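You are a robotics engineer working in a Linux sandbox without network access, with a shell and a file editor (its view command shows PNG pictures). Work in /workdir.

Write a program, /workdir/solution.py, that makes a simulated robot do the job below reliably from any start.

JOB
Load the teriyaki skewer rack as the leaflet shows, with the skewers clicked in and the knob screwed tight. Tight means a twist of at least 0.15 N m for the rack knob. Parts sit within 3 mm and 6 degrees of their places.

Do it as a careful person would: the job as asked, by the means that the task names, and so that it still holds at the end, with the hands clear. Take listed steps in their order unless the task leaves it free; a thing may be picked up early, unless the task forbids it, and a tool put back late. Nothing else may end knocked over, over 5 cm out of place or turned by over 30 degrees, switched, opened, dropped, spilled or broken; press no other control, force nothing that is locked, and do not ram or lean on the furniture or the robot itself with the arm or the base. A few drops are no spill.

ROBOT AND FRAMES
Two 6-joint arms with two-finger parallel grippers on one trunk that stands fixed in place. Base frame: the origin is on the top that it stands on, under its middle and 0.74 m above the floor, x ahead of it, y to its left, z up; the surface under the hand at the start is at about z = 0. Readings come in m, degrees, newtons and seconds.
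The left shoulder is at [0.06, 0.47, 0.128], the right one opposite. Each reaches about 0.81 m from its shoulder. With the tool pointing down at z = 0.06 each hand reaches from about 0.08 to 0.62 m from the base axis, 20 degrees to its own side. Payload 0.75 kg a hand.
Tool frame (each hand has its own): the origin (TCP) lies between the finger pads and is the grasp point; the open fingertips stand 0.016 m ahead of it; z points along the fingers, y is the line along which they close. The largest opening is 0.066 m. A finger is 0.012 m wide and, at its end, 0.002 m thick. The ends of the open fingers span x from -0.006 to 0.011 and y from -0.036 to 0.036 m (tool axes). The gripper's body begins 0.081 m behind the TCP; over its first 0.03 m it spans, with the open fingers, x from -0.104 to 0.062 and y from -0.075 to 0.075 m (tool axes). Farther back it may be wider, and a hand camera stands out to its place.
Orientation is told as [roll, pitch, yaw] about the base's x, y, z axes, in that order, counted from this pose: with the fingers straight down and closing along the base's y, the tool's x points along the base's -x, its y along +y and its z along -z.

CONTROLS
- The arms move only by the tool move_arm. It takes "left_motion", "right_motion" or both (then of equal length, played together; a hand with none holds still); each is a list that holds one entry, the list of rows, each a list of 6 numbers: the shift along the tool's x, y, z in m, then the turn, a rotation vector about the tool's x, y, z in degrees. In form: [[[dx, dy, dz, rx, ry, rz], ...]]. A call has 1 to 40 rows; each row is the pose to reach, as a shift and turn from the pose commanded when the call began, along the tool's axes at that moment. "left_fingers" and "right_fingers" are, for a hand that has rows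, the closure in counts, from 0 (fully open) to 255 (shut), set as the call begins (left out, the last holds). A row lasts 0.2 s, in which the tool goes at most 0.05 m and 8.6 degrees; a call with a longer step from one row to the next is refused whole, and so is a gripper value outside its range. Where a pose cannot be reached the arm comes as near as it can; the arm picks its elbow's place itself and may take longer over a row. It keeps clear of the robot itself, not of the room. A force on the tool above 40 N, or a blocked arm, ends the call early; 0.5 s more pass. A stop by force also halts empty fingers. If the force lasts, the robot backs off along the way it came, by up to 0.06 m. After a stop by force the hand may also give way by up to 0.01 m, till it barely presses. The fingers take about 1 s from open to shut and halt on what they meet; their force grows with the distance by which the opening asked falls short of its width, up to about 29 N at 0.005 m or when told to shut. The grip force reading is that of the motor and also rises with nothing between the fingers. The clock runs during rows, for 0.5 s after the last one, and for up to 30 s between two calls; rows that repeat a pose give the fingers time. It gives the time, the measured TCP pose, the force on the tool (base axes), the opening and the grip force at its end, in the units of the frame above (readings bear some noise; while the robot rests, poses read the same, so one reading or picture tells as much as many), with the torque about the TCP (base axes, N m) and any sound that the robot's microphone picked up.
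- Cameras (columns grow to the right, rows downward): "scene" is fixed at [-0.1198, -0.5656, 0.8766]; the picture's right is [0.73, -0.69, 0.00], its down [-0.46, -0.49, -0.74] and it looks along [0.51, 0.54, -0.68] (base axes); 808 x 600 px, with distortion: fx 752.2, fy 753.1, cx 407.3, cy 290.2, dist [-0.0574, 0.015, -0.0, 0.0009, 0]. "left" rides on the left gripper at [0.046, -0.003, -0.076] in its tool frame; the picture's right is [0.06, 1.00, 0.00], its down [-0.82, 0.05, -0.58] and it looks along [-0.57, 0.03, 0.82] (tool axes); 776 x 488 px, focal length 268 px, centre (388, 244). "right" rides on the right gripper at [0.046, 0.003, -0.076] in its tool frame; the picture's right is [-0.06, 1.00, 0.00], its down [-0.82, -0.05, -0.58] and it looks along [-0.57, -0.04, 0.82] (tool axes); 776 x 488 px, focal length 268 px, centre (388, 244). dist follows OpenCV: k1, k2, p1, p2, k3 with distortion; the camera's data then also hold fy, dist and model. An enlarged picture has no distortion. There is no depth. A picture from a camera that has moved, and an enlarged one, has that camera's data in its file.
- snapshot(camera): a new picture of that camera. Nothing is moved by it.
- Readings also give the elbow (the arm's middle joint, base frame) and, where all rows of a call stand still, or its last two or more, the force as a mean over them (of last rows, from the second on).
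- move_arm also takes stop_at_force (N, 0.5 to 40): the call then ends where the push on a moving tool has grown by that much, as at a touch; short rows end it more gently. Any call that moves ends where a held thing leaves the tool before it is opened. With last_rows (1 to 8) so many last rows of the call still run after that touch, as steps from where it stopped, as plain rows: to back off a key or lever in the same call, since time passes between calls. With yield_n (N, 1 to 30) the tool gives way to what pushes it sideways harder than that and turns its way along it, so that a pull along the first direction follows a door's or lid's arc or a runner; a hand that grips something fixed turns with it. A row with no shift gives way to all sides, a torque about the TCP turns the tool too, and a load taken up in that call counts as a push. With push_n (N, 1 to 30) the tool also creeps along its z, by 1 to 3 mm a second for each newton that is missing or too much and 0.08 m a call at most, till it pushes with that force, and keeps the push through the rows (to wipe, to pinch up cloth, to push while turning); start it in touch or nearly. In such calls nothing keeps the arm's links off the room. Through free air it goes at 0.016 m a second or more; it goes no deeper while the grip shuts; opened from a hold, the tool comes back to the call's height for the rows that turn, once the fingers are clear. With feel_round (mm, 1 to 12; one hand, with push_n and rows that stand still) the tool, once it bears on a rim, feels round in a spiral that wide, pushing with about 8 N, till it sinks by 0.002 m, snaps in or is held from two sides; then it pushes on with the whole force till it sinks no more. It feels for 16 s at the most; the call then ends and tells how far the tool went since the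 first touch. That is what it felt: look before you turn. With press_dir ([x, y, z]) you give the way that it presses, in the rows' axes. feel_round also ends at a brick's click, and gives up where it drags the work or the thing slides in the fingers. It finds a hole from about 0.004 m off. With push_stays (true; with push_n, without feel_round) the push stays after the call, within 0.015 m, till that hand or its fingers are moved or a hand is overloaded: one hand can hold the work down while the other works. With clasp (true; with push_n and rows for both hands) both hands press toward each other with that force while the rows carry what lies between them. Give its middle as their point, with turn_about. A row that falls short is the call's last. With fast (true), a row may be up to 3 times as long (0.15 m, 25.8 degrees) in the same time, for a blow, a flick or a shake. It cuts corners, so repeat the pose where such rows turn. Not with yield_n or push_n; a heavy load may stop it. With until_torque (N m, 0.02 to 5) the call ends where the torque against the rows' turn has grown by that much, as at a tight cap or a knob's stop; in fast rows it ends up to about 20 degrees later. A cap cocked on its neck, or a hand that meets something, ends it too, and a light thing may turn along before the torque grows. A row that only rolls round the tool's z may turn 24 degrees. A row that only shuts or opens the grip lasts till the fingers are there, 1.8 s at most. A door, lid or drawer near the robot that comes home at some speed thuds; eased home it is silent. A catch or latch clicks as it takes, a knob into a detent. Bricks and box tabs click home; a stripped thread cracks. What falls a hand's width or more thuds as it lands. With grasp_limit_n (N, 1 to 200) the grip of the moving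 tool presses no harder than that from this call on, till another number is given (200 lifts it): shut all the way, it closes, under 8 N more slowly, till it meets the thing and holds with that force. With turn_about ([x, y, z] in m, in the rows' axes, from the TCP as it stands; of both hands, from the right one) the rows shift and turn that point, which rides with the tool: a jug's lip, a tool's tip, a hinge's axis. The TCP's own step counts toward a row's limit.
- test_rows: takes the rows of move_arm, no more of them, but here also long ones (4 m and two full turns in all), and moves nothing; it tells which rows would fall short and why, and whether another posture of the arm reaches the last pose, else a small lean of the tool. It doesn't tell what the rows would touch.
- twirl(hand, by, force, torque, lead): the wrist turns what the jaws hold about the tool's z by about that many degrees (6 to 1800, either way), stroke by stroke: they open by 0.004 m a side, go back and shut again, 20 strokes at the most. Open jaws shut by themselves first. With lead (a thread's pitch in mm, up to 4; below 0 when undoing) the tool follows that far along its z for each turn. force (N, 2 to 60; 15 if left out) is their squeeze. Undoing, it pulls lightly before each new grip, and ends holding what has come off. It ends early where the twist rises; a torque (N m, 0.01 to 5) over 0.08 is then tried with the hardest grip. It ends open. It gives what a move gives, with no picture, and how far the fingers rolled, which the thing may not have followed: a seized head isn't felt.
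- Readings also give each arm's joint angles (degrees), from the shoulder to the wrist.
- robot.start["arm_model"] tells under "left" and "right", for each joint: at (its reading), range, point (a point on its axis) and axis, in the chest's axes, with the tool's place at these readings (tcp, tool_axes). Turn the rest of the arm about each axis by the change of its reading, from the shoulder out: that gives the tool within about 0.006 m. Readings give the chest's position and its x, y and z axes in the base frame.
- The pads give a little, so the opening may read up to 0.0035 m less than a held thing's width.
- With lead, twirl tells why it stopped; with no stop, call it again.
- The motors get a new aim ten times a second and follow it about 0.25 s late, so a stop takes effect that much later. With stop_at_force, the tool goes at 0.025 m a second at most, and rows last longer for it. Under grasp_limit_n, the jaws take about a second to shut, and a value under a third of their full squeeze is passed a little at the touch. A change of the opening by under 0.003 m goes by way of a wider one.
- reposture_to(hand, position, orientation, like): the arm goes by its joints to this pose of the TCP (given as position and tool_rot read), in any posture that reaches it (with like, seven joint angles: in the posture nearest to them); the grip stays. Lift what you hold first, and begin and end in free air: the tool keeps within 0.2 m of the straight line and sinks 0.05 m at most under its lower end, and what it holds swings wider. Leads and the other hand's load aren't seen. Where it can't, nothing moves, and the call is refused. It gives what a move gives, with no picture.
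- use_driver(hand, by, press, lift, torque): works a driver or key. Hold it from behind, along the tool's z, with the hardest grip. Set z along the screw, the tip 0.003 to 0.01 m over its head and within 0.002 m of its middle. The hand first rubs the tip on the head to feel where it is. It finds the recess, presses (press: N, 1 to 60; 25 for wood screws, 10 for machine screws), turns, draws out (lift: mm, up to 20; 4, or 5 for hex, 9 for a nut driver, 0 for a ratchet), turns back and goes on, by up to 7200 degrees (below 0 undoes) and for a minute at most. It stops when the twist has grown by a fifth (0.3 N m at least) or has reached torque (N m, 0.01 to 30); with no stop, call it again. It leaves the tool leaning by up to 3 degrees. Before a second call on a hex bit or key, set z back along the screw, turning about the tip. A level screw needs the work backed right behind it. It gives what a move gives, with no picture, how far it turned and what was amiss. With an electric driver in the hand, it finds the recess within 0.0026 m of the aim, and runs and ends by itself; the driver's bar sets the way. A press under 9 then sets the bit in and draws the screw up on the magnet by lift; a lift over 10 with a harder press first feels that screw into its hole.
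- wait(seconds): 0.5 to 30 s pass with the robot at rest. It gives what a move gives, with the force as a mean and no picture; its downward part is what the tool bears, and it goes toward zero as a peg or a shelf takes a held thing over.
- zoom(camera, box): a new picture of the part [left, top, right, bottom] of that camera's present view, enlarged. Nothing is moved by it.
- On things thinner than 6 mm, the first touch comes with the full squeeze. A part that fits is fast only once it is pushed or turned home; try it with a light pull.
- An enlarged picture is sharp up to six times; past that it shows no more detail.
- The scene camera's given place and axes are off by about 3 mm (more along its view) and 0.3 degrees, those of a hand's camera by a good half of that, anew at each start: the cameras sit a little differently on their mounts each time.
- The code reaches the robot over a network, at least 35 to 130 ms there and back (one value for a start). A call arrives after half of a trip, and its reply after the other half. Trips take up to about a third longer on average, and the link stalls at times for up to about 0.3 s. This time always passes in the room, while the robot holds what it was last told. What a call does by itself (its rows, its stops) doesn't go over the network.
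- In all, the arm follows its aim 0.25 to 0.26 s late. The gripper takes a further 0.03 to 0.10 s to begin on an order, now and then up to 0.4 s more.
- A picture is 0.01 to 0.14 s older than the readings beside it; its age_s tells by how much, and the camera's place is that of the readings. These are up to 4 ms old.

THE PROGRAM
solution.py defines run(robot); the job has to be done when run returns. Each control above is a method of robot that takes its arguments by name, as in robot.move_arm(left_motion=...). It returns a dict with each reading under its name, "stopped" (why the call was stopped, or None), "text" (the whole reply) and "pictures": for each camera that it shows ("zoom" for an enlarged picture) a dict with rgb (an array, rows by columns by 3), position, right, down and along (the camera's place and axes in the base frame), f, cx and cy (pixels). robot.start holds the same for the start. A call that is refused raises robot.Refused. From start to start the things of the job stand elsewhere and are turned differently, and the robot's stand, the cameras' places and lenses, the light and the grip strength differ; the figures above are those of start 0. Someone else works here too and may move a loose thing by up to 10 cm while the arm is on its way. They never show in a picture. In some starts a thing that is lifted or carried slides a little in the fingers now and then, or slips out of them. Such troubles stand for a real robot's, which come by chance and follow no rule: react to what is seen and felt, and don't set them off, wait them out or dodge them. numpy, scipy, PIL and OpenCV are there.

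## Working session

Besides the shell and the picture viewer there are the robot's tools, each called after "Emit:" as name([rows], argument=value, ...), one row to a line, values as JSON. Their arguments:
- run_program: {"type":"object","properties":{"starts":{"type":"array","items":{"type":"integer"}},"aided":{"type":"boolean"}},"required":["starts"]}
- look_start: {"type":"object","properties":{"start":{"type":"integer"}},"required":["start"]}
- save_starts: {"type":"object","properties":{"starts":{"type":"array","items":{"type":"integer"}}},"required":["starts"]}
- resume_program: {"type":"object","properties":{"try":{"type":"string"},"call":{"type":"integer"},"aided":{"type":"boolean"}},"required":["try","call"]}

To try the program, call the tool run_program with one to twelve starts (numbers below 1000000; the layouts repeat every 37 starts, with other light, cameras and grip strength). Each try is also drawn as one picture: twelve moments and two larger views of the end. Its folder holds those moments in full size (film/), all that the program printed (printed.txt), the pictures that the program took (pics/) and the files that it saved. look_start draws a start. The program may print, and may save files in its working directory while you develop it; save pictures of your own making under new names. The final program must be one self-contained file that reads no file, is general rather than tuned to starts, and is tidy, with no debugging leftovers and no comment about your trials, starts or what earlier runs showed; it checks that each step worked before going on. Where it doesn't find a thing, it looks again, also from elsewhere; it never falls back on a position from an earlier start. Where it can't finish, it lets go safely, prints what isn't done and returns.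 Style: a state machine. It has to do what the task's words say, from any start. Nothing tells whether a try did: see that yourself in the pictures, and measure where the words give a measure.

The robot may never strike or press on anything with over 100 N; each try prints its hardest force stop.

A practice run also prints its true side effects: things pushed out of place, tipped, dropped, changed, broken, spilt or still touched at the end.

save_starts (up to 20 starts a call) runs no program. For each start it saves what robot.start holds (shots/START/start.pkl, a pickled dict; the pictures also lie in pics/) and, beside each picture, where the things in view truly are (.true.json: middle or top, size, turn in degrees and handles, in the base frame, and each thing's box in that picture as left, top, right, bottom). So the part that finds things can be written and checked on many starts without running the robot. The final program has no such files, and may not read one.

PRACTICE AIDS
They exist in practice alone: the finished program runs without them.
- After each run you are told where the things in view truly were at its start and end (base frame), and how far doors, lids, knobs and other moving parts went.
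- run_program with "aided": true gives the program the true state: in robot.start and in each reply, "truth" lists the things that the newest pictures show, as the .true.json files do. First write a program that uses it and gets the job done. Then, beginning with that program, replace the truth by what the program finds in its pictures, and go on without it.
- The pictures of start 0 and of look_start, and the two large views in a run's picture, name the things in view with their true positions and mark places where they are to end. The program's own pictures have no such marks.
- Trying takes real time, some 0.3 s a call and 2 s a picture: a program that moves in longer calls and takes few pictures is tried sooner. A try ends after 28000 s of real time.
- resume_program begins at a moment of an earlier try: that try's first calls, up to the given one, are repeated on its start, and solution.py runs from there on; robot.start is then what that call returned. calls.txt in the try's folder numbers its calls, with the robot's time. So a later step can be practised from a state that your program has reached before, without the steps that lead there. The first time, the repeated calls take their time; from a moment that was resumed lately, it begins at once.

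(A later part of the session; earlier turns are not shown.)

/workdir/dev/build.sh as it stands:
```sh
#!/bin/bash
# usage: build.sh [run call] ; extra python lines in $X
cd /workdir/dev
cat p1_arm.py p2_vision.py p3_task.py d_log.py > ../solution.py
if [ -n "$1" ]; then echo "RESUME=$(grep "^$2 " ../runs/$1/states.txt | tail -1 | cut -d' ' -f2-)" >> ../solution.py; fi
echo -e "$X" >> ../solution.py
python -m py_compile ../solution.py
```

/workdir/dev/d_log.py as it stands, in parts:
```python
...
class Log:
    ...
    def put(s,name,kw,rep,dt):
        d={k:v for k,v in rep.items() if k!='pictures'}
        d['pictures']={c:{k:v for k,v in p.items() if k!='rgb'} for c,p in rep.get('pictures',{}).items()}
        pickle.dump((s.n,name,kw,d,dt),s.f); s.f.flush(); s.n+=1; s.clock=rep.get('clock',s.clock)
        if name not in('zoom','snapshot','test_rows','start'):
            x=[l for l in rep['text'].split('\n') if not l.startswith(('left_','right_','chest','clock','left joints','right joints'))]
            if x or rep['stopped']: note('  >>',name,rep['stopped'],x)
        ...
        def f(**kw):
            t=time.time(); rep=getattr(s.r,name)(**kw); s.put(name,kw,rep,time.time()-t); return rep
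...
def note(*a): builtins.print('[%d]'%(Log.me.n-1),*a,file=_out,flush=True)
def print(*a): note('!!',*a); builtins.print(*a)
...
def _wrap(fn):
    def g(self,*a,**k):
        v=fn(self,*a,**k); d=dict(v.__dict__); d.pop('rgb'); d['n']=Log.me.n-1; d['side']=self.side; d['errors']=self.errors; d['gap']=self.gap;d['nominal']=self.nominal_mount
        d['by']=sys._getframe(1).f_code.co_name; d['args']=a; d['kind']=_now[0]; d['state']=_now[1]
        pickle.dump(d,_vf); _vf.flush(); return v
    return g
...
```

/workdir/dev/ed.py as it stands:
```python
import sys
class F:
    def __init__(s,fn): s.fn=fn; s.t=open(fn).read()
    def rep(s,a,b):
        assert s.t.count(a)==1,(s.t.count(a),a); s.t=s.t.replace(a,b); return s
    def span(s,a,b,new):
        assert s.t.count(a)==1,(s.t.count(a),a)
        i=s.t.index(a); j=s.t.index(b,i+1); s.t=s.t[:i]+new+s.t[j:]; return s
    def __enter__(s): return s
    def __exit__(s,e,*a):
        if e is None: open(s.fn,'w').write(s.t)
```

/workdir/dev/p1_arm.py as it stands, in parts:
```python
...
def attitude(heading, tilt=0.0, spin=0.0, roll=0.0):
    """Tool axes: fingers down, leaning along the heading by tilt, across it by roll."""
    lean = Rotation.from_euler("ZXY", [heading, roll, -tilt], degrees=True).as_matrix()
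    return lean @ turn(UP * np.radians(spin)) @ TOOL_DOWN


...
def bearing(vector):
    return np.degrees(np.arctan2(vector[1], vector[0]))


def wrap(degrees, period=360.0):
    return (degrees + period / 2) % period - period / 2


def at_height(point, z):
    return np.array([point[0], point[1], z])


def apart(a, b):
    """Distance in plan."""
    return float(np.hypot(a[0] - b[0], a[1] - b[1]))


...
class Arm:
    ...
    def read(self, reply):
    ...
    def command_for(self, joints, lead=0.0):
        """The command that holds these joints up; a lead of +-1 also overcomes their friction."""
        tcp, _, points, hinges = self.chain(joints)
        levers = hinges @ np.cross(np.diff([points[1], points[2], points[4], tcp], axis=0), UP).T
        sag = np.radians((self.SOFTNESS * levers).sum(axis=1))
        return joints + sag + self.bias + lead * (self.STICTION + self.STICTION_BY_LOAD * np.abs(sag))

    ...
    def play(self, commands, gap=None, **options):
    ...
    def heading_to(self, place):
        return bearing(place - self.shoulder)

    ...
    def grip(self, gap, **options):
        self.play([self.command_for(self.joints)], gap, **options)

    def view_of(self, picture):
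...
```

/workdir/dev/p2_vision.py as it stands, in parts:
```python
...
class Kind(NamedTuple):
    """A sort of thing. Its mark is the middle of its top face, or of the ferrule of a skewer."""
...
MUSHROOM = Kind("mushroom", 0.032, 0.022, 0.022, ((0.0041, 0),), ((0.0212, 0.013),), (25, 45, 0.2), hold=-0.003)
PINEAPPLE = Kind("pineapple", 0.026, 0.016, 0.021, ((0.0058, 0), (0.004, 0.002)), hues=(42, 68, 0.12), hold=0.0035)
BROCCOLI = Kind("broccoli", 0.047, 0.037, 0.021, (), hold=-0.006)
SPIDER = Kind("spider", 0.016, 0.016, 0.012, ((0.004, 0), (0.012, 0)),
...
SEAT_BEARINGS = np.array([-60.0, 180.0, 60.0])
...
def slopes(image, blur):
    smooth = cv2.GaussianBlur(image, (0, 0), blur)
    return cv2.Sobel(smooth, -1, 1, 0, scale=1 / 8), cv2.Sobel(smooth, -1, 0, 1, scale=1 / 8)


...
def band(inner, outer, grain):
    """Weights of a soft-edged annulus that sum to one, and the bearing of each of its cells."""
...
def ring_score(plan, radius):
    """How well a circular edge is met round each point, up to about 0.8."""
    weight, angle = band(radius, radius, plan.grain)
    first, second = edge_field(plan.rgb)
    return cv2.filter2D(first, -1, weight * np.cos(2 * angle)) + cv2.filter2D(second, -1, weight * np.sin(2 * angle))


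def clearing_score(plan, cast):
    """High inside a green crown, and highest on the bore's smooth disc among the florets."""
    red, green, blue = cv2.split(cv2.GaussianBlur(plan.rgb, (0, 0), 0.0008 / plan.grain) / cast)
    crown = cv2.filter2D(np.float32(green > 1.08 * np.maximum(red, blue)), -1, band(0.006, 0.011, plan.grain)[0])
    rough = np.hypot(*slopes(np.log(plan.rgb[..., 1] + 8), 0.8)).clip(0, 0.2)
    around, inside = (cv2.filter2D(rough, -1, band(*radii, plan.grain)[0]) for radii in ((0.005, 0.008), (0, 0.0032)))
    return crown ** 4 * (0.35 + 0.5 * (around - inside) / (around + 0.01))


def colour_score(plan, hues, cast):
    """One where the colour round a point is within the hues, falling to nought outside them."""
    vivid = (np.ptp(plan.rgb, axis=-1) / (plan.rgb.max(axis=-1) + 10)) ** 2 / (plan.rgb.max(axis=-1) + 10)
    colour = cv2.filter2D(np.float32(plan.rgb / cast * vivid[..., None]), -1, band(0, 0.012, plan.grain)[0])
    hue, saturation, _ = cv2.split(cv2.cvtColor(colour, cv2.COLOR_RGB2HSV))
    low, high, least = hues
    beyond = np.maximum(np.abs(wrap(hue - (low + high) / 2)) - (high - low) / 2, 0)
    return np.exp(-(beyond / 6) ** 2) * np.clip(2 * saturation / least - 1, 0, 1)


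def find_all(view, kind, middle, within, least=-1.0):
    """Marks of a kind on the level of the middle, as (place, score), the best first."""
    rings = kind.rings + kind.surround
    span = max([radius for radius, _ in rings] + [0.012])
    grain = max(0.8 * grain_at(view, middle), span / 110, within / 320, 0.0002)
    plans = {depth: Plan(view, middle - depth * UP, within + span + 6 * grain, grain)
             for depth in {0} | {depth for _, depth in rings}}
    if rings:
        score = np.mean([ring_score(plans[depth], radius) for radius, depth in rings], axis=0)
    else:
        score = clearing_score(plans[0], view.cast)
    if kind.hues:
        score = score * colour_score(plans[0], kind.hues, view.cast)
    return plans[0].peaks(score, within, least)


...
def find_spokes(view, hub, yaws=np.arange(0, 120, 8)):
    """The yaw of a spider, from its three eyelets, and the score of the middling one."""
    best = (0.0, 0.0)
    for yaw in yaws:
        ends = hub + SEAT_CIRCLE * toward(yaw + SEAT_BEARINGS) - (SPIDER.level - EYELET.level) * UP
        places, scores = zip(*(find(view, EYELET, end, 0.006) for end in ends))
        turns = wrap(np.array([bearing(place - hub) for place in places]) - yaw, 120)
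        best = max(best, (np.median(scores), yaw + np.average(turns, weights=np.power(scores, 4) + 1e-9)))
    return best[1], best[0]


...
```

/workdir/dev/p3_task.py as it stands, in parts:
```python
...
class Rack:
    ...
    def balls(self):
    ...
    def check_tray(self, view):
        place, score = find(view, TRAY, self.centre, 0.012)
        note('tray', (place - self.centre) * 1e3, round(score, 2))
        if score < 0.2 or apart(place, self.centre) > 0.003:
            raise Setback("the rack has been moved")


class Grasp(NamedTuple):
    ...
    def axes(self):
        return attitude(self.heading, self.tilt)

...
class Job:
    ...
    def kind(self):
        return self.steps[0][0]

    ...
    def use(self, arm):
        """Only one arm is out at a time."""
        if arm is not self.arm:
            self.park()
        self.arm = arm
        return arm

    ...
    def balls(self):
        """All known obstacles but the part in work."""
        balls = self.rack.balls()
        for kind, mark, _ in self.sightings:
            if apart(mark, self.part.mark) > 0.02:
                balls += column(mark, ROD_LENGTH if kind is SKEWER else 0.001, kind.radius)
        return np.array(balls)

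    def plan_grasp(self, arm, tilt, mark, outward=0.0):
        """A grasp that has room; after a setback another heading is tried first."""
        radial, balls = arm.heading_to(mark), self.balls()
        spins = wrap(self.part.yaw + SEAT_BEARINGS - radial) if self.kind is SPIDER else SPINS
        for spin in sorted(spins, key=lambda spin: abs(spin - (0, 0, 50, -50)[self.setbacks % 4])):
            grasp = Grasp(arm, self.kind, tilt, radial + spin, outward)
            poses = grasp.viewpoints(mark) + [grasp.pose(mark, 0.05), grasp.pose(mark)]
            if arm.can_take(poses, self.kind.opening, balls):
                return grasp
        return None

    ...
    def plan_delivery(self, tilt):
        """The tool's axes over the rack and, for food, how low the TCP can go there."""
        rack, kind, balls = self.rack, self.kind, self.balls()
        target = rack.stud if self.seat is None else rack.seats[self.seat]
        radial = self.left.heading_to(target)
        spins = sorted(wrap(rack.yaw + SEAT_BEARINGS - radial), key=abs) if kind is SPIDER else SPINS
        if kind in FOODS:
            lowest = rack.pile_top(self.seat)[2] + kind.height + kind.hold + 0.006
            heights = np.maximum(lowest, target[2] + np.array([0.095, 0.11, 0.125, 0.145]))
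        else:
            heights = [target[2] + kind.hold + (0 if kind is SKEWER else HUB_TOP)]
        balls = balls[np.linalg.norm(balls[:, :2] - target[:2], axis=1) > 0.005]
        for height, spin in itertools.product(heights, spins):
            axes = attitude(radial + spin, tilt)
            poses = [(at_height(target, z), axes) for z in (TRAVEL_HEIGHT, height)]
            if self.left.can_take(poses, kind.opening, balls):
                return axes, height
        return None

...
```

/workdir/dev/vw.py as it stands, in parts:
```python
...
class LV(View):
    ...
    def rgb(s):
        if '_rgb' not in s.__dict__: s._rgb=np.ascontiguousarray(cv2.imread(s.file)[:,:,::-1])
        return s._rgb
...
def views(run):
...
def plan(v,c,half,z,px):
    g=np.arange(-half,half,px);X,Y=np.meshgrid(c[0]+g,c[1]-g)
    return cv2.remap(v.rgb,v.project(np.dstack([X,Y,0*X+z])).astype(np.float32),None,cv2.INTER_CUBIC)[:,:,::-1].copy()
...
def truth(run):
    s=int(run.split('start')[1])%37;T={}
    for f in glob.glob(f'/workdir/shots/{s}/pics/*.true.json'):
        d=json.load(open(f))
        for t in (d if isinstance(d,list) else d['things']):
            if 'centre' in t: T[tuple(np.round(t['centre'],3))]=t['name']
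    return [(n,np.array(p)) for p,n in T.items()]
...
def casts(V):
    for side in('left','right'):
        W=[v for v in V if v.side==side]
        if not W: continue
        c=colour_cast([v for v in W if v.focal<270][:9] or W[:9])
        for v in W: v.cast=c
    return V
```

View /workdir/pics/m1.png

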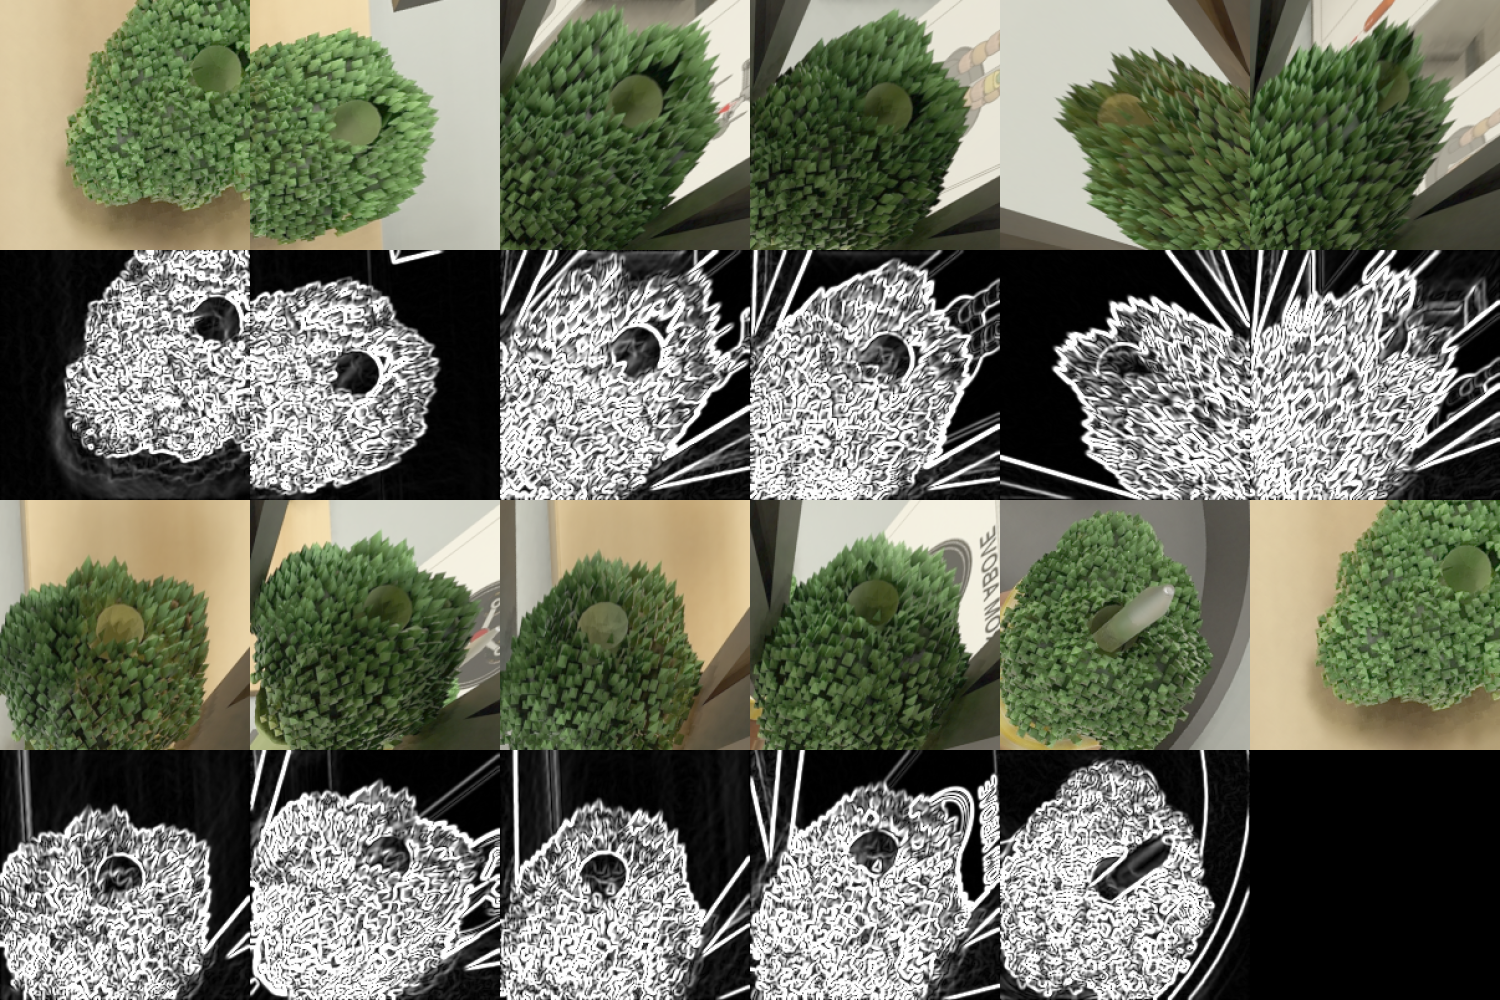

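```bash
cd /workdir/dev; python - <<'E'
from ed import F
with F('p2_vision.py') as f:
    f.span('def clearing_score','def colour_score','''def mean_round(image, inner, outer, grain):
    return cv2.filter2D(np.float32(image), -1, band(inner, outer, grain)[0])


def crown_score(plan, cast, ring):
    """High inside a green crown, and highest on the bore's smooth disc among the florets."""
    red, green, blue = cv2.split(cv2.GaussianBlur(plan.rgb, (0, 0), 0.0008 / plan.grain) / cast)
    crown = (green > 0.97 * red) & (green > 1.25 * blue) & (red < 140)
    rough = np.hypot(*slopes(np.log(plan.rgb[..., 1] + 8), 0.8)).clip(0, 0.25)
    around, inside = mean_round(rough, 0.005, 0.008, plan.grain), mean_round(rough, 0, 0.0032, plan.grain)
    disc = (0.35 * (around - inside) / (around + 0.01) + 0.6 * ring).clip(0)
    return (0.33 * mean_round(crown, 0.005, 0.015, plan.grain)
            + disc * np.clip(3 * mean_round(crown, 0.005, 0.008, plan.grain) - 1, 0, 1))


''')
    f.rep("colour = cv2.filter2D(np.float32(plan.rgb / cast * vivid[..., None]), -1, band(0, 0.012, plan.grain)[0])","colour = mean_round(plan.rgb / cast * vivid[..., None], 0, 0.012, plan.grain)")
    f.span('    if rings:\n','    if kind.hues','''    score = np.mean([ring_score(plans[depth], radius) for radius, depth in rings], axis=0)
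    if kind.name == BROCCOLI.name:
        score = crown_score(plans[0], view.cast, score)
''')
    f.rep('Kind("broccoli", 0.047, 0.037, 0.021, (), hold=-0.006)','Kind("broccoli", 0.045, 0.035, 0.021, ((0.004, 0),), hold=-0.005)')
    f.rep('((0.0058, 0), (0.004, 0.002)), hues=(42, 68, 0.12)','((0.0039, 0.0017),), ((0.0058, 0),), (42, 68, 0.12)')
    f.rep("turns = wrap(np.array([bearing(place - hub) for place in places]) - yaw, 120)","turns = wrap(bearing((places - hub).T) - yaw - SEAT_BEARINGS)")
with F('p1_arm.py') as f:
    f.rep('''        self.play([self.command_for(self.joints)], gap, **options)
''','''        """Sets the fingers and waits until they have come to rest."""
        self.play([self.command_for(self.joints)], gap, **options)
        for _ in range(4):
            before = self.gap
            self.read(self.robot.wait(seconds=0.5))
            if abs(self.gap - before) < 0.0005:
                return
''')
with F('p3_task.py') as f:
    f.rep("radial, balls = arm.heading_to(mark), self.balls()","radial, balls = self.use(arm).heading_to(mark), self.balls()")
    f.rep("radial = self.left.heading_to(target)","radial = self.use(self.left).heading_to(target)")
    f.rep("if score < 0.2 or apart(place, self.centre) > 0.003:","if score < 0.12 or apart(place, self.centre) > 0.003:")
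with F('d_log.py') as f:
    f.rep("        pickle.dump(d,_vf)","""        T=Log.me.truth
        if T and d['by'] in('look_at_held','thread'):
            t=min([t for t in T if 'centre' in t],key=lambda t:np.linalg.norm(t['centre']-self.tcp));note('   truth',t['name'],np.array(t['centre'])*1e3,(t['centre']-self.tcp)@attitude(bearing(self.axes[:,1])-90)*1e3,'tilt',t.get('tilt'),'yaw',round(wrap(t['yaw']-bearing(self.axes[:,1]))))
        pickle.dump(d,_vf)""")
    f.rep("s.clock=rep.get('clock',s.clock)","s.clock=rep.get('clock',s.clock); s.truth=rep.get('truth')")
E
cat > t5.py <<'E'
from rz import *
for v in views('024_start0'):
    if v.kind!='broccoli' or v.by not in('look_at_held','scan'): continue
    g=np.reshape(v.args[0],(-1,3))[0]
    if v.by=='scan': g=at_height(g,.045)
    P=list(itertools.islice(find_all(v,BROCCOLI,g,.008 if v.by!='scan' else .03),2))
    print(v.n,v.state,round(np.degrees(np.arccos(-v.tool_axes[2,2]))),(P[0][0]-v.tcp)@v.tool_axes*1e3 if v.by!='scan' else P[0][0]*1e3,np.array([p[1] for p in P]))
for run in ('020_start121','020_start44','020_start120','020_start149','020_start111','020_start41'):
    V=casts(views(run));T=truth(run);o=''
    for v in [v for v in V if v.by=='scan']:
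        K=[]
        for p,s in find_all(v,BROCCOLI,at_height(v.tcp,.045),.14,.25):
            if all(apart(p,q)>.025 for q in K): K.append(p);o+=' %.2f:%.0f'%(s,1e3*min(apart(p,q) for n,q in T if 'broc' in n))
    print(run,o)
E
python t5.py; X="PATIENCE=4" ./build.sh
```

```text
warning 179 178
395 approach 12 [389.22 -36.7   45.  ] [0.77 0.62]
413 pick 23 [-4.28  0.23 -4.06] [0.72 0.58]
417 thread 23 [-6.92  0.25 -2.2 ] [0.74 0.51]
458 approach 14 [388.67 -38.57  45.  ] [0.77 0.63]
479 pick 15 [-1.94 -1.04 -5.14] [0.67 0.48]
483 thread 15 [-4.31 -1.05 -4.22] [0.68 0.51]
517 approach 0 [ 391.62 -110.78   45.  ] [0.78 0.6 ]
530 pick 15 [-2.8   0.48 -4.24] [0.76 0.5 ]
574 approach 5 [223.04 -31.73  45.  ] [0.85 0.63]
586 pick 30 [-1.63  0.09 -6.08] [0.48 0.38]
590 thread 30 [  6.68  -2.15 -10.19] [0.42 0.41]
626 approach 5 [219.47 -34.2   45.  ] [0.86 0.6 ]
639 pick 15 [ 0.7  -0.02 -6.05] [0.63 0.49]
643 thread 15 [ 0.44  0.04 -5.57] [0.52 0.47]
669 approach 0 [ 387.03 -182.81   45.  ] [0.82 0.59]
685 pick 15 [-3.3  -1.91 -5.52] [0.71 0.51]
736 approach 6 [211.97 -35.3   45.  ] [0.89 0.64]
748 pick 36 [  3.16   0.04 -10.16] [0.41 0.41]
752 thread 36 [  9.55  -4.15 -14.1 ] [0.44 0.42]
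789 approach 5 [210.87 -43.84  45.  ] [0.9 0.5]
805 pick 15 [ 0.67 -2.89 -7.44] [0.68 0.44]
809 thread 14 [ 0.11 -3.06 -7.05] [0.56 0.52]
020_start121  0.60:2 0.60:4 0.47:11 0.38:13
020_start44  0.66:2 0.55:2 0.38:18 0.61:2 0.51:1 0.47:0 0.51:8
020_start120  0.64:5 0.59:5 0.56:7 0.61:5 0.50:6 0.45:8
020_start149  0.42:17 0.62:10 0.61:10 0.58:10 0.53:9
020_start111  0.39:19 0.38:24 0.27:20 0.61:5 0.58:5 0.56:4
020_start41  0.66:9 0.55:7 0.51:11
```

```bash
cd /workdir/dev; wc -l p1_arm.py p2_vision.py p3_task.py d_log.py; cat build.sh; cat p1_arm.py
```

```text
  453 p1_arm.py
  202 p2_vision.py
  617 p3_task.py
   73 d_log.py
 1345 total
#!/bin/bash
# usage: build.sh [run call] ; extra python lines in $X
cd /workdir/dev
cat p1_arm.py p2_vision.py p3_task.py d_log.py > ../solution.py
if [ -n "$1" ]; then echo "RESUME=$(grep "^$2 " ../runs/$1/states.txt | tail -1 | cut -d' ' -f2-)" >> ../solution.py; fi
echo -e "$X" >> ../solution.py
python -m py_compile ../solution.py
"""Loads the teriyaki skewer rack: skewers, five layers of food, top spider, knob."""
import itertools
from typing import NamedTuple

import cv2
import numpy as np
from scipy import ndimage
from scipy.linalg import block_diag
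from scipy.optimize import least_squares
from scipy.spatial.transform import Rotation

UP = np.array([0.0, 0.0, 1.0])
TOOL_DOWN = np.diag([-1.0, 1.0, -1.0])
FULL_GAP = 0.066
TRAVEL_HEIGHT = 0.235


class Setback(Exception):
    """A step did not work out and has to be begun again."""


# ---------------------------------------------------------------- geometry

def turn(vector):
    return cv2.Rodrigues(np.asarray(vector, float))[0]


def turn_vector(matrix):
    return Rotation.from_matrix(matrix).as_rotvec()


def attitude(heading, tilt=0.0, spin=0.0, roll=0.0):
    """Tool axes: fingers down, leaning along the heading by tilt, across it by roll."""
    lean = Rotation.from_euler("ZXY", [heading, roll, -tilt], degrees=True).as_matrix()
    return lean @ turn(UP * np.radians(spin)) @ TOOL_DOWN


def unit(vector):
    return vector / np.linalg.norm(vector, axis=-1, keepdims=True)


def toward(degrees):
    angle = np.radians(degrees)
    return np.stack([np.cos(angle), np.sin(angle), 0.0 * angle], axis=-1)


def bearing(vector):
    return np.degrees(np.arctan2(vector[1], vector[0]))


def wrap(degrees, period=360.0):
    return (degrees + period / 2) % period - period / 2


def at_height(point, z):
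    return np.array([point[0], point[1], z])


def apart(a, b):
    """Distance in plan."""
    return float(np.hypot(a[0] - b[0], a[1] - b[1]))


def off_segment(points, start, end):
    """Distance of points from a line segment."""
    span = end - start
    part = np.clip((points - start) @ span / (span @ span + 1e-12), 0, 1)
    return np.linalg.norm(points - start - np.outer(part, span), axis=1)


def camera_pose(picture):
    axes = np.array([picture["right"], picture["down"], picture["along"]]).T
    return np.array(picture["position"]), turn(turn_vector(axes))


class View:
    """A picture together with the pose of the camera that took it."""

    def __init__(self, picture, arm):
        self.rgb, self.cast, self.joints = np.asarray(picture["rgb"]), arm.cast, arm.joints
        self.focal = picture["f"]
        self.centre = np.array([picture["cx"], picture["cy"]]) - 0.5
        self.size = np.array(self.rgb.shape[1::-1])
        self.place((arm.tcp, arm.axes), arm.mount(arm.errors))

    def place(self, tool, mount):
        self.tcp, self.tool_axes = tool
        self.eye = self.tcp + self.tool_axes @ mount[0]
        self.axes = self.tool_axes @ mount[1]

    def project(self, points):
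        local = (np.asarray(points) - self.eye) @ self.axes
        return local[..., :2] / np.maximum(local[..., 2:], 1e-3) * self.focal + self.centre

    def holds(self, pixels):
        return ((pixels > 1) & (pixels < self.size - 2)).all(axis=-1)


# -------------------------------------------------------------------- arms

class Arm:
    """One arm, moved in true coordinates through its calibrated joint offsets."""

    STICTION = np.radians([0.28, 0.22, 0.5, 0.17, 0.1, 0.3])
    STICTION_BY_LOAD = np.array([0, 0.41, 0, 0, 0.3, 0])
    SOFTNESS = np.array([[0, 0, 0], [3.3, 1.7, 1.3], [0, 2.3, 0], [0, 0, 2.05], [0, 0, 2.05], [0, 0, 0]])
    FINGER_BOXES = np.array([[[-8, 0, 4], [11, 8, 16]], [[-16, 0, -14], [16, 16, 4]],
                             [[-22, 0, -32], [22, 24, -14]], [[-28, 0, -73], [28, 28, -32]]]) / 1000
    BODY_BOXES = np.array([[[-34, 0, -110], [34, 77, -73]], [[0, 0, -95], [63, 12, -70]],
                           [[-116, 0, -200], [30, 30, -92]]]) / 1000

    def __init__(self, robot, side):
        self.robot, self.side = robot, side
        sign = 1.0 if side == "left" else -1.0
        self.shoulder = np.array([0.06, 0.47 * sign, 0.128])
        self.joint_signs = np.array([-sign, 1, 1, -sign, 1, -sign])
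        self.errors = np.zeros(15)
        self.read(robot.start)
        eye, axes = camera_pose(robot.start["pictures"][side])
        self.told_mount = (eye - self.tcp) @ self.axes, self.axes.T @ axes
        self.nominal_mount = np.array([0.0464, -0.0028 * sign, -0.0761]), self.told_mount[1]
        self.bias = np.zeros(6)
        self.command = self.command_for(self.joints)
        self.cast = np.ones(3)

    def chain(self, joints):
        """TCP, tool axes, and a point on each joint's axis with that axis."""
        links = ([0, 0, 0], [0.06, 0, 0.3], [0, 0, 0.3], [0, 0, 0], [0, 0, 0], [0, 0, 0.1997])
        point, frame, points, axes = self.shoulder, np.eye(3), [], []
        for angle, index, link in zip(joints, (2, 1, 1, 2, 1, 2), links):
            points.append(point)
            axes.append(frame[:, index])
            frame = frame @ turn(np.eye(3)[index] * angle)
            point = point + frame @ link
        return point, frame, np.array(points), np.array(axes)

    def solve(self, position, axes, seed):
        joints = np.array(seed)
        for _ in range(40):
            tcp, frame, points, hinges = self.chain(joints)
            miss = np.r_[position - tcp, turn_vector(axes @ frame.T)]
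            if np.abs(miss).max() < 1e-6:
                break
            jacobian = np.r_[np.cross(hinges, tcp - points).T, hinges.T]
            step = np.linalg.solve(jacobian.T @ jacobian + 1e-5 * np.eye(6), jacobian.T @ miss)
            joints += step * min(1.0, 0.4 / np.abs(step).max())
        return joints

    def joint_error(self, joints, errors):
        """Zero offsets plus the bending of shoulder, elbow and wrist under the arm's weight."""
        tcp, _, points, hinges = self.chain(joints)
        lever = np.einsum("ij,ij->i", hinges, np.cross((points[4] + tcp) / 2 - points, -UP))
        error = errors[:6].copy()
        error[[1, 2, 4]] += lever[[1, 2, 4]] * errors[12:15]
        return error

    def true_pose(self, joints, errors):
        return self.chain(joints + self.joint_error(joints, errors))[:2]

    def mount(self, errors):
        return self.nominal_mount[0] + errors[6:9], turn(errors[9:12]) @ self.nominal_mount[1]

    def joints_for(self, position, axes, seed):
        true = self.solve(position, axes, seed)
        return true - self.joint_error(true, self.errors)

    def read(self, reply):
        side = self.side
        axes = Rotation.from_euler("xyz", reply[side + "_tool_rot"], degrees=True).as_matrix() @ TOOL_DOWN
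        coarse = np.radians(np.delete(reply[side + "_joint angles"], 2)) * self.joint_signs
        self.joints = self.solve(np.array(reply[side + "_position"]), axes, coarse)
        self.tcp, self.axes = self.true_pose(self.joints, self.errors)
        self.gap = reply[side + "_finger_gap"]
        self.force = np.array(reply.get(side + "_mean force", reply[side + "_wrist_force"]))
        self.reply = reply

    def command_for(self, joints, lead=0.0):
        """The command that holds these joints up; a lead of +-1 also overcomes their friction."""
        tcp, _, points, hinges = self.chain(joints)
        levers = hinges @ np.cross(np.diff([points[1], points[2], points[4], tcp], axis=0), UP).T
        sag = np.radians((self.SOFTNESS * levers).sum(axis=1))
        return joints + sag + self.bias + lead * (self.STICTION + self.STICTION_BY_LOAD * np.abs(sag))

    def rows(self, commands):
        origin, frame = self.chain(self.command)[:2]
        return {self.side + "_motion": [[
            np.r_[(pose[0] - origin) @ frame, np.degrees(turn_vector(frame.T @ pose[1]))].tolist()
            for pose in map(self.chain, commands)]]}

    def play(self, commands, gap=None, **options):
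        if gap is not None:
            options[self.side + "_fingers"] = int(round(255 * (1 - min(gap / FULL_GAP, 1))))
        for first in range(0, len(commands), 40):
            batch = commands[first:first + 40]
            self.read(self.robot.move_arm(**self.rows(batch), **options))
            self.command = batch[-1]
            if self.reply["stopped"] or "out of reach" in self.reply["text"]:
                self.bias = np.zeros(6)
                self.command = self.joints if self.reply["stopped"] else self.command_for(self.joints)
                raise Setback(self.reply["stopped"] or "the arm fell short")

    def line(self, start, position, axes, step):
        """Joint values along the straight way from the joints start to a true pose."""
        origin, frame = self.true_pose(start, self.errors)
        swing = turn_vector(frame.T @ axes)
        count = int(max(np.linalg.norm(position - origin) / step, np.degrees(np.linalg.norm(swing)) / 6.5)) + 1
        way = [start]
        for part in np.arange(1, count + 1) / count:
            way.append(self.joints_for(origin + part * (position - origin), frame @ turn(part * swing), way[-1]))
        return way[1:]

    def move(self, *poses, step=0.03, learn=0.3, **options):
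        """Goes straight through true poses and learns a share of the miss that is left at the end."""
        way = [self.joints]
        for position, axes in poses:
            way += self.line(way[-1], np.asarray(position, float), axes, step)
        lead, commands = np.zeros(6), [self.command_for(self.joints)] if len(way) > 3 else []
        for before, joints in zip(way, way[1:]):
            lead = np.clip(lead + 5 * (joints - before) / self.STICTION, -1, 1)
            commands.append(self.command_for(joints, lead))
        self.play(commands + commands[-1:], **options)
        self.bias += learn * np.clip(way[-1] - self.joints, -0.02, 0.02)

    def reaches(self, position, axes):
        return np.linalg.norm(position - 0.2 * axes[:, 2] - self.shoulder) < 0.592

    def heading_to(self, place):
        return bearing(place - self.shoulder)

    def above(self, place, axes, height=TRAVEL_HEIGHT):
        """The pose at a height over a place, drawn in toward the shoulder as far as the reach demands."""
        position = at_height(place, height)
        while not self.reaches(position, axes):
            position = position - 0.004 * toward(self.heading_to(place))
        return position, axes

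    def route(self, place, axes, height=TRAVEL_HEIGHT):
        """Poses that rise clear of everything and go over a place, turning the wrist the way that is open."""
        start, end = self.above(self.tcp, self.axes), self.above(place, axes, height)
        poses = [start] if self.tcp[2] < TRAVEL_HEIGHT - 0.008 else []
        first, last = (wrap(bearing(frame[:, 1]) - 90 - self.heading_to(position)) for position, frame in (start, end))
        for part in np.linspace(0, 1, int(abs(last - first) / 100) + 2)[1:-1]:
            position = start[0] + part * (end[0] - start[0])
            heading = self.heading_to(position) + first + part * (last - first)
            poses.append(self.above(position, attitude(heading, np.degrees(np.arccos(min(-axes[2, 2], 1))))))
        return poses + [end]

    def travel(self, place, axes, height=TRAVEL_HEIGHT, **options):
        self.move(*self.route(place, axes, height), **options)

    def watch(self, place, ahead=0.0, aside=0.0, height=TRAVEL_HEIGHT):
        """Points the open hand at a place from over it, or from as near as the reach allows."""
        heading = self.heading_to(place)
        for ahead in np.arange(ahead, -0.4, -0.005):
            position = at_height(place + ahead * toward(heading) + aside * toward(heading + 90), height)
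            tilt, roll = -np.degrees(np.arctan2([ahead, aside], height - place[2] + 0.04))
            if self.reaches(position, attitude(heading, tilt, roll=roll)):
                break
        self.travel(position, attitude(heading, tilt, roll=roll), height, gap=FULL_GAP)

    def clearance(self, position, axes, gap, balls):
        """The least distance of hand and forearm from balls given as rows of x, y, z, radius."""
        local = (balls[:, :3] - position) @ axes
        local[:, 1] = np.abs(local[:, 1])
        boxes = np.r_[self.FINGER_BOXES + [0, gap / 2, 0], self.BODY_BOXES]
        outside = np.maximum(boxes[:, 0, None] - local, local - boxes[:, 1, None]).clip(0)
        points = self.chain(self.solve(position, axes, self.posture(position, axes)))[2]
        forearm = off_segment(balls[:, :3], points[2], points[4]) - 0.045
        return (np.minimum(np.linalg.norm(outside, axis=-1).min(axis=0), forearm) - balls[:, 3]).min()

    def posture(self, position, axes):
        """Rough joint values for a pose, with the elbow up."""
        heading = self.heading_to(position - 0.2 * axes[:, 2])
        return np.radians([heading, 30, 80, 0, 60, wrap(heading + 90 - bearing(axes[:, 1]))])

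    def can_take(self, poses, gap, balls):
        """Whether the poses are within reach and clear of the balls and of the robot itself."""
        if not all(self.reaches(*pose) and self.clearance(*pose, gap, balls) > 0.003 for pose in poses):
            return False
        position, axes = poses[-1]
        overrun = position - 0.006 * UP - 0.002 * toward(self.heading_to(position)), axes
        commands = [self.command_for(self.joints_for(*pose, self.posture(*pose)))
                    for pose in self.route(*poses[0]) + poses + [overrun]]
        return self.side + " hand would fall short" not in self.robot.test_rows(**self.rows(commands))

    def come_down(self, position, axes, tolerance=0.0012):
        """Arrives from above in short steps, so that friction drags the same way all along."""
        for _ in range(4):
            for rise in (0.012, 0.006, 0.002):
                self.move((position + rise * UP, axes), step=0.012, learn=0.5)
            for _ in range(3):
                if self.tcp[2] > position[2] + 0.0007:
                    self.move((position, axes), learn=0.4)
            if apart(self.tcp, position) < tolerance and abs(self.tcp[2] - position[2]) < 0.0015:
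                return

    def lower(self, position, axes, lag=0.003):
        """Sinks toward a pose in short steps, until the tool stays behind by the lag or something snaps in."""
        for z in np.linspace(self.tcp[2], position[2], int(abs(self.tcp[2] - position[2]) / 0.0025) + 2)[1:]:
            self.move((at_height(position, z), axes), learn=0)
            if self.tcp[2] - z > lag or "snap" in self.reply["text"]:
                return

    def grip(self, gap, **options):
        """Sets the fingers and waits until they have come to rest."""
        self.play([self.command_for(self.joints)], gap, **options)
        for _ in range(4):
            before = self.gap
            self.read(self.robot.wait(seconds=0.5))
            if abs(self.gap - before) < 0.0005:
                return

    def view_of(self, picture):
        """Places a picture by the pose that comes with it, since the arm creeps after a move."""
        eye, axes = camera_pose(picture)
        axes = axes @ self.told_mount[1].T
        self.joints = self.solve(eye - axes @ self.told_mount[0], axes, self.joints)
        self.tcp, self.axes = self.true_pose(self.joints, self.errors)
        return View(picture, self)

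    def look(self):
        return self.view_of(self.robot.snapshot(camera=self.side)["pictures"][self.side])

    def look_closely(self, points, margin):
        """An enlarged picture that holds the points with a margin (m) around them."""
        whole = View(self.robot.start["pictures"][self.side], self)
        offsets = margin * np.r_[np.eye(3), -np.eye(3)] @ whole.axes.T
        pixels = whole.project(np.reshape(points, (-1, 1, 3)) + offsets).reshape(-1, 2)
        low, high = pixels.min(axis=0), pixels.max(axis=0)
        half = whole.size / 2 * np.clip(((high - low) / whole.size).max(), 1 / 6, 1.0)
        middle = np.clip((low + high) / 2, half, whole.size - half)
        box = [int(round(edge)) for edge in np.r_[middle - half, middle + half]]
        return self.view_of(self.robot.zoom(camera=self.side, box=box)["pictures"]["zoom"])


# ------------------------------------------------------------- calibration

def find_features(view):
    """SIFT features of the picture's stereographic map, which turning the camera leaves alike."""
    scale, half = 2.4 * view.focal, np.array([345, 260])

    def flat(mapped):
        radial = (mapped - half) / scale
        return 2 * radial / (1 - (radial ** 2).sum(axis=-1, keepdims=True))

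    grid = np.dstack(np.meshgrid(np.arange(2 * half[0]), np.arange(2 * half[1])))
    source = (flat(grid) * view.focal + view.centre).astype(np.float32)
    grey = cv2.remap(cv2.cvtColor(view.rgb, cv2.COLOR_RGB2GRAY), source, None, cv2.INTER_CUBIC)
    inside = ((source > 8) & (source < view.size - 8)).all(axis=-1).astype(np.uint8)
    sift = cv2.SIFT_create(1500, contrastThreshold=0.015, enable_precise_upscale=True)
    keys, descriptors = sift.detectAndCompute(grey, inside)
    return flat(np.array([key.pt for key in keys]).reshape(-1, 2)), descriptors


def find_tracks(views):
    """Features seen in three views or more, each as a list of (view index, image direction)."""
    features = [find_features(view) for view in views]
    parent = {}

    def root(node):
        while parent.setdefault(node, node) != node:
            node = parent[node]
        return node

    for i, j in itertools.combinations(range(len(views)), 2):
        (here, first), (there, second) = features[i], features[j]
        if min(len(here), len(there)) < 20:
            continue
        pairs = np.array([(best.queryIdx, best.trainIdx) for best, other in cv2.BFMatcher().knnMatch(first, second, k=2)
                          if best.distance < 0.75 * other.distance
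                          and np.abs(here[best.queryIdx] - there[best.trainIdx]).max() > 0.01])
        if len(pairs) < 20:
            continue
        fits = cv2.findEssentialMat(here[pairs[:, 0]], there[pairs[:, 1]], np.eye(3),
                                    cv2.USAC_ACCURATE, 0.999, 1 / views[i].focal)[1]
        if fits is not None and fits.sum() >= 15:
            for a, b in pairs[fits[:, 0] > 0]:
                parent[root((i, a))] = root((j, b))
    groups = {}
    for node in list(parent):
        groups.setdefault(root(node), []).append(node)
    return [[(i, features[i][0][k]) for i, k in group] for group in groups.values()
            if len({i for i, _ in group}) == len(group) >= 3]


def meet(eyes, rays):
    """The point nearest to all the rays, and how firmly they fix it."""
    across = np.eye(3) - np.einsum("ki,kj->kij", rays, rays)
    total = across.sum(axis=0) + 1e-9 * np.eye(3)
    return np.linalg.solve(total, np.einsum("kij,kj->i", across, eyes)), np.linalg.eigvalsh(total)[0]


def calibrate(arm, views):
    """Bundle adjustment of the arm's errors; returns how many sightings agree with the result."""
    points, sightings = [], []
    for track in find_tracks(views):
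        eyes = np.array([views[i].eye for i, _ in track])
        rays = np.array([unit(views[i].axes @ np.r_[seen, 1.0]) for i, seen in track])
        point, firmness = meet(eyes, rays)
        if firmness > 0.01 and ((point - eyes) * rays).sum(axis=1).min() > 0.08:
            sightings += [(i, len(points), seen) for i, seen in track]
            points.append(point)
    if len(points) < 30:
        return 0
    points = np.array(points)
    view_of, point_of, seen = (np.array(column) for column in zip(*sightings))
    count, size = len(views), len(arm.errors)
    spread = np.r_[0.001, 0.008, 0.008, 0.06, 0.03, 0.06, [0.002] * 3, [0.005] * 3, 0.01, 0.01, 0.02,
                   np.tile([0.00015] * 3 + [0.0007] * 3, count)]
    state = np.r_[arm.errors, np.zeros(6 * count)]

    def cameras(values):
        for view, slack in zip(views, values[size:].reshape(-1, 6)):
            tcp, axes = arm.true_pose(view.joints, values)
            view.place((tcp + slack[:3], turn(slack[3:]) @ axes), arm.mount(values))
        return np.array([view.eye for view in views]), np.array([view.axes for view in views])

    def gather(index, values, length):
        total = np.zeros((length,) + values.shape[1:])
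        np.add.at(total, index, values)
        return total

    for step in range(20):
        eyes, axes = cameras(state)
        if step % 10 == 0:
            nudged = [cameras(state + 1e-5 * nudge) for nudge in np.eye(len(state))]
            by_state = np.array([np.c_[e - eyes, turn_vector(a @ axes.transpose(0, 2, 1))].ravel()
                                 for e, a in nudged]).T / 1e-5
        offset = points[point_of] - eyes[view_of]
        local = np.einsum("kij,ki->kj", axes[view_of], offset)
        miss = (local[:, :2] / local[:, 2:] - seen) * views[0].focal
        by_local = np.concatenate([np.tile(np.eye(2), (len(local), 1, 1)), -local[:, :2, None] / local[:, 2:, None]], 2)
        by_point = views[0].focal / local[:, 2:, None] * by_local @ axes[view_of].transpose(0, 2, 1)
        by_camera = np.concatenate([-by_point, np.cross(by_point, offset[:, None])], axis=2)
        weight = (10 / (1 + (miss ** 2).sum(axis=1) / max(0.5, 10 * 0.7 ** step) ** 2))[:, None, None]
        point_t, camera_t = weight * by_point.transpose(0, 2, 1), weight * by_camera.transpose(0, 2, 1)
        inverse = np.linalg.inv(gather(point_of, point_t @ by_point, len(points)) + 100 * np.eye(3))
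        point_slope = gather(point_of, point_t @ miss[..., None], len(points))
        mixed = np.zeros((len(points), count, 6, 3))
        mixed[point_of, view_of] = camera_t @ by_point
        mixed = mixed.reshape(len(points), -1, 3)
        reduced = (block_diag(*gather(view_of, camera_t @ by_camera, count))
                   - np.tensordot(mixed @ inverse, mixed, ([0, 2], [0, 2])))
        slope = (gather(view_of, camera_t @ miss[..., None], count).ravel()
                 - (mixed @ inverse @ point_slope).sum(axis=0).ravel())
        change = -np.linalg.solve(by_state.T @ reduced @ by_state + np.diag(spread ** -2),
                                  by_state.T @ slope + state / spread ** 2)
        points -= (inverse @ (point_slope + (by_state @ change @ mixed)[..., None]))[..., 0]
        state += change
    cameras(state)
    arm.errors = state[:size]
    arm.read(arm.reply)
    return int((np.linalg.norm(miss, axis=1) < 0.8).sum())
```

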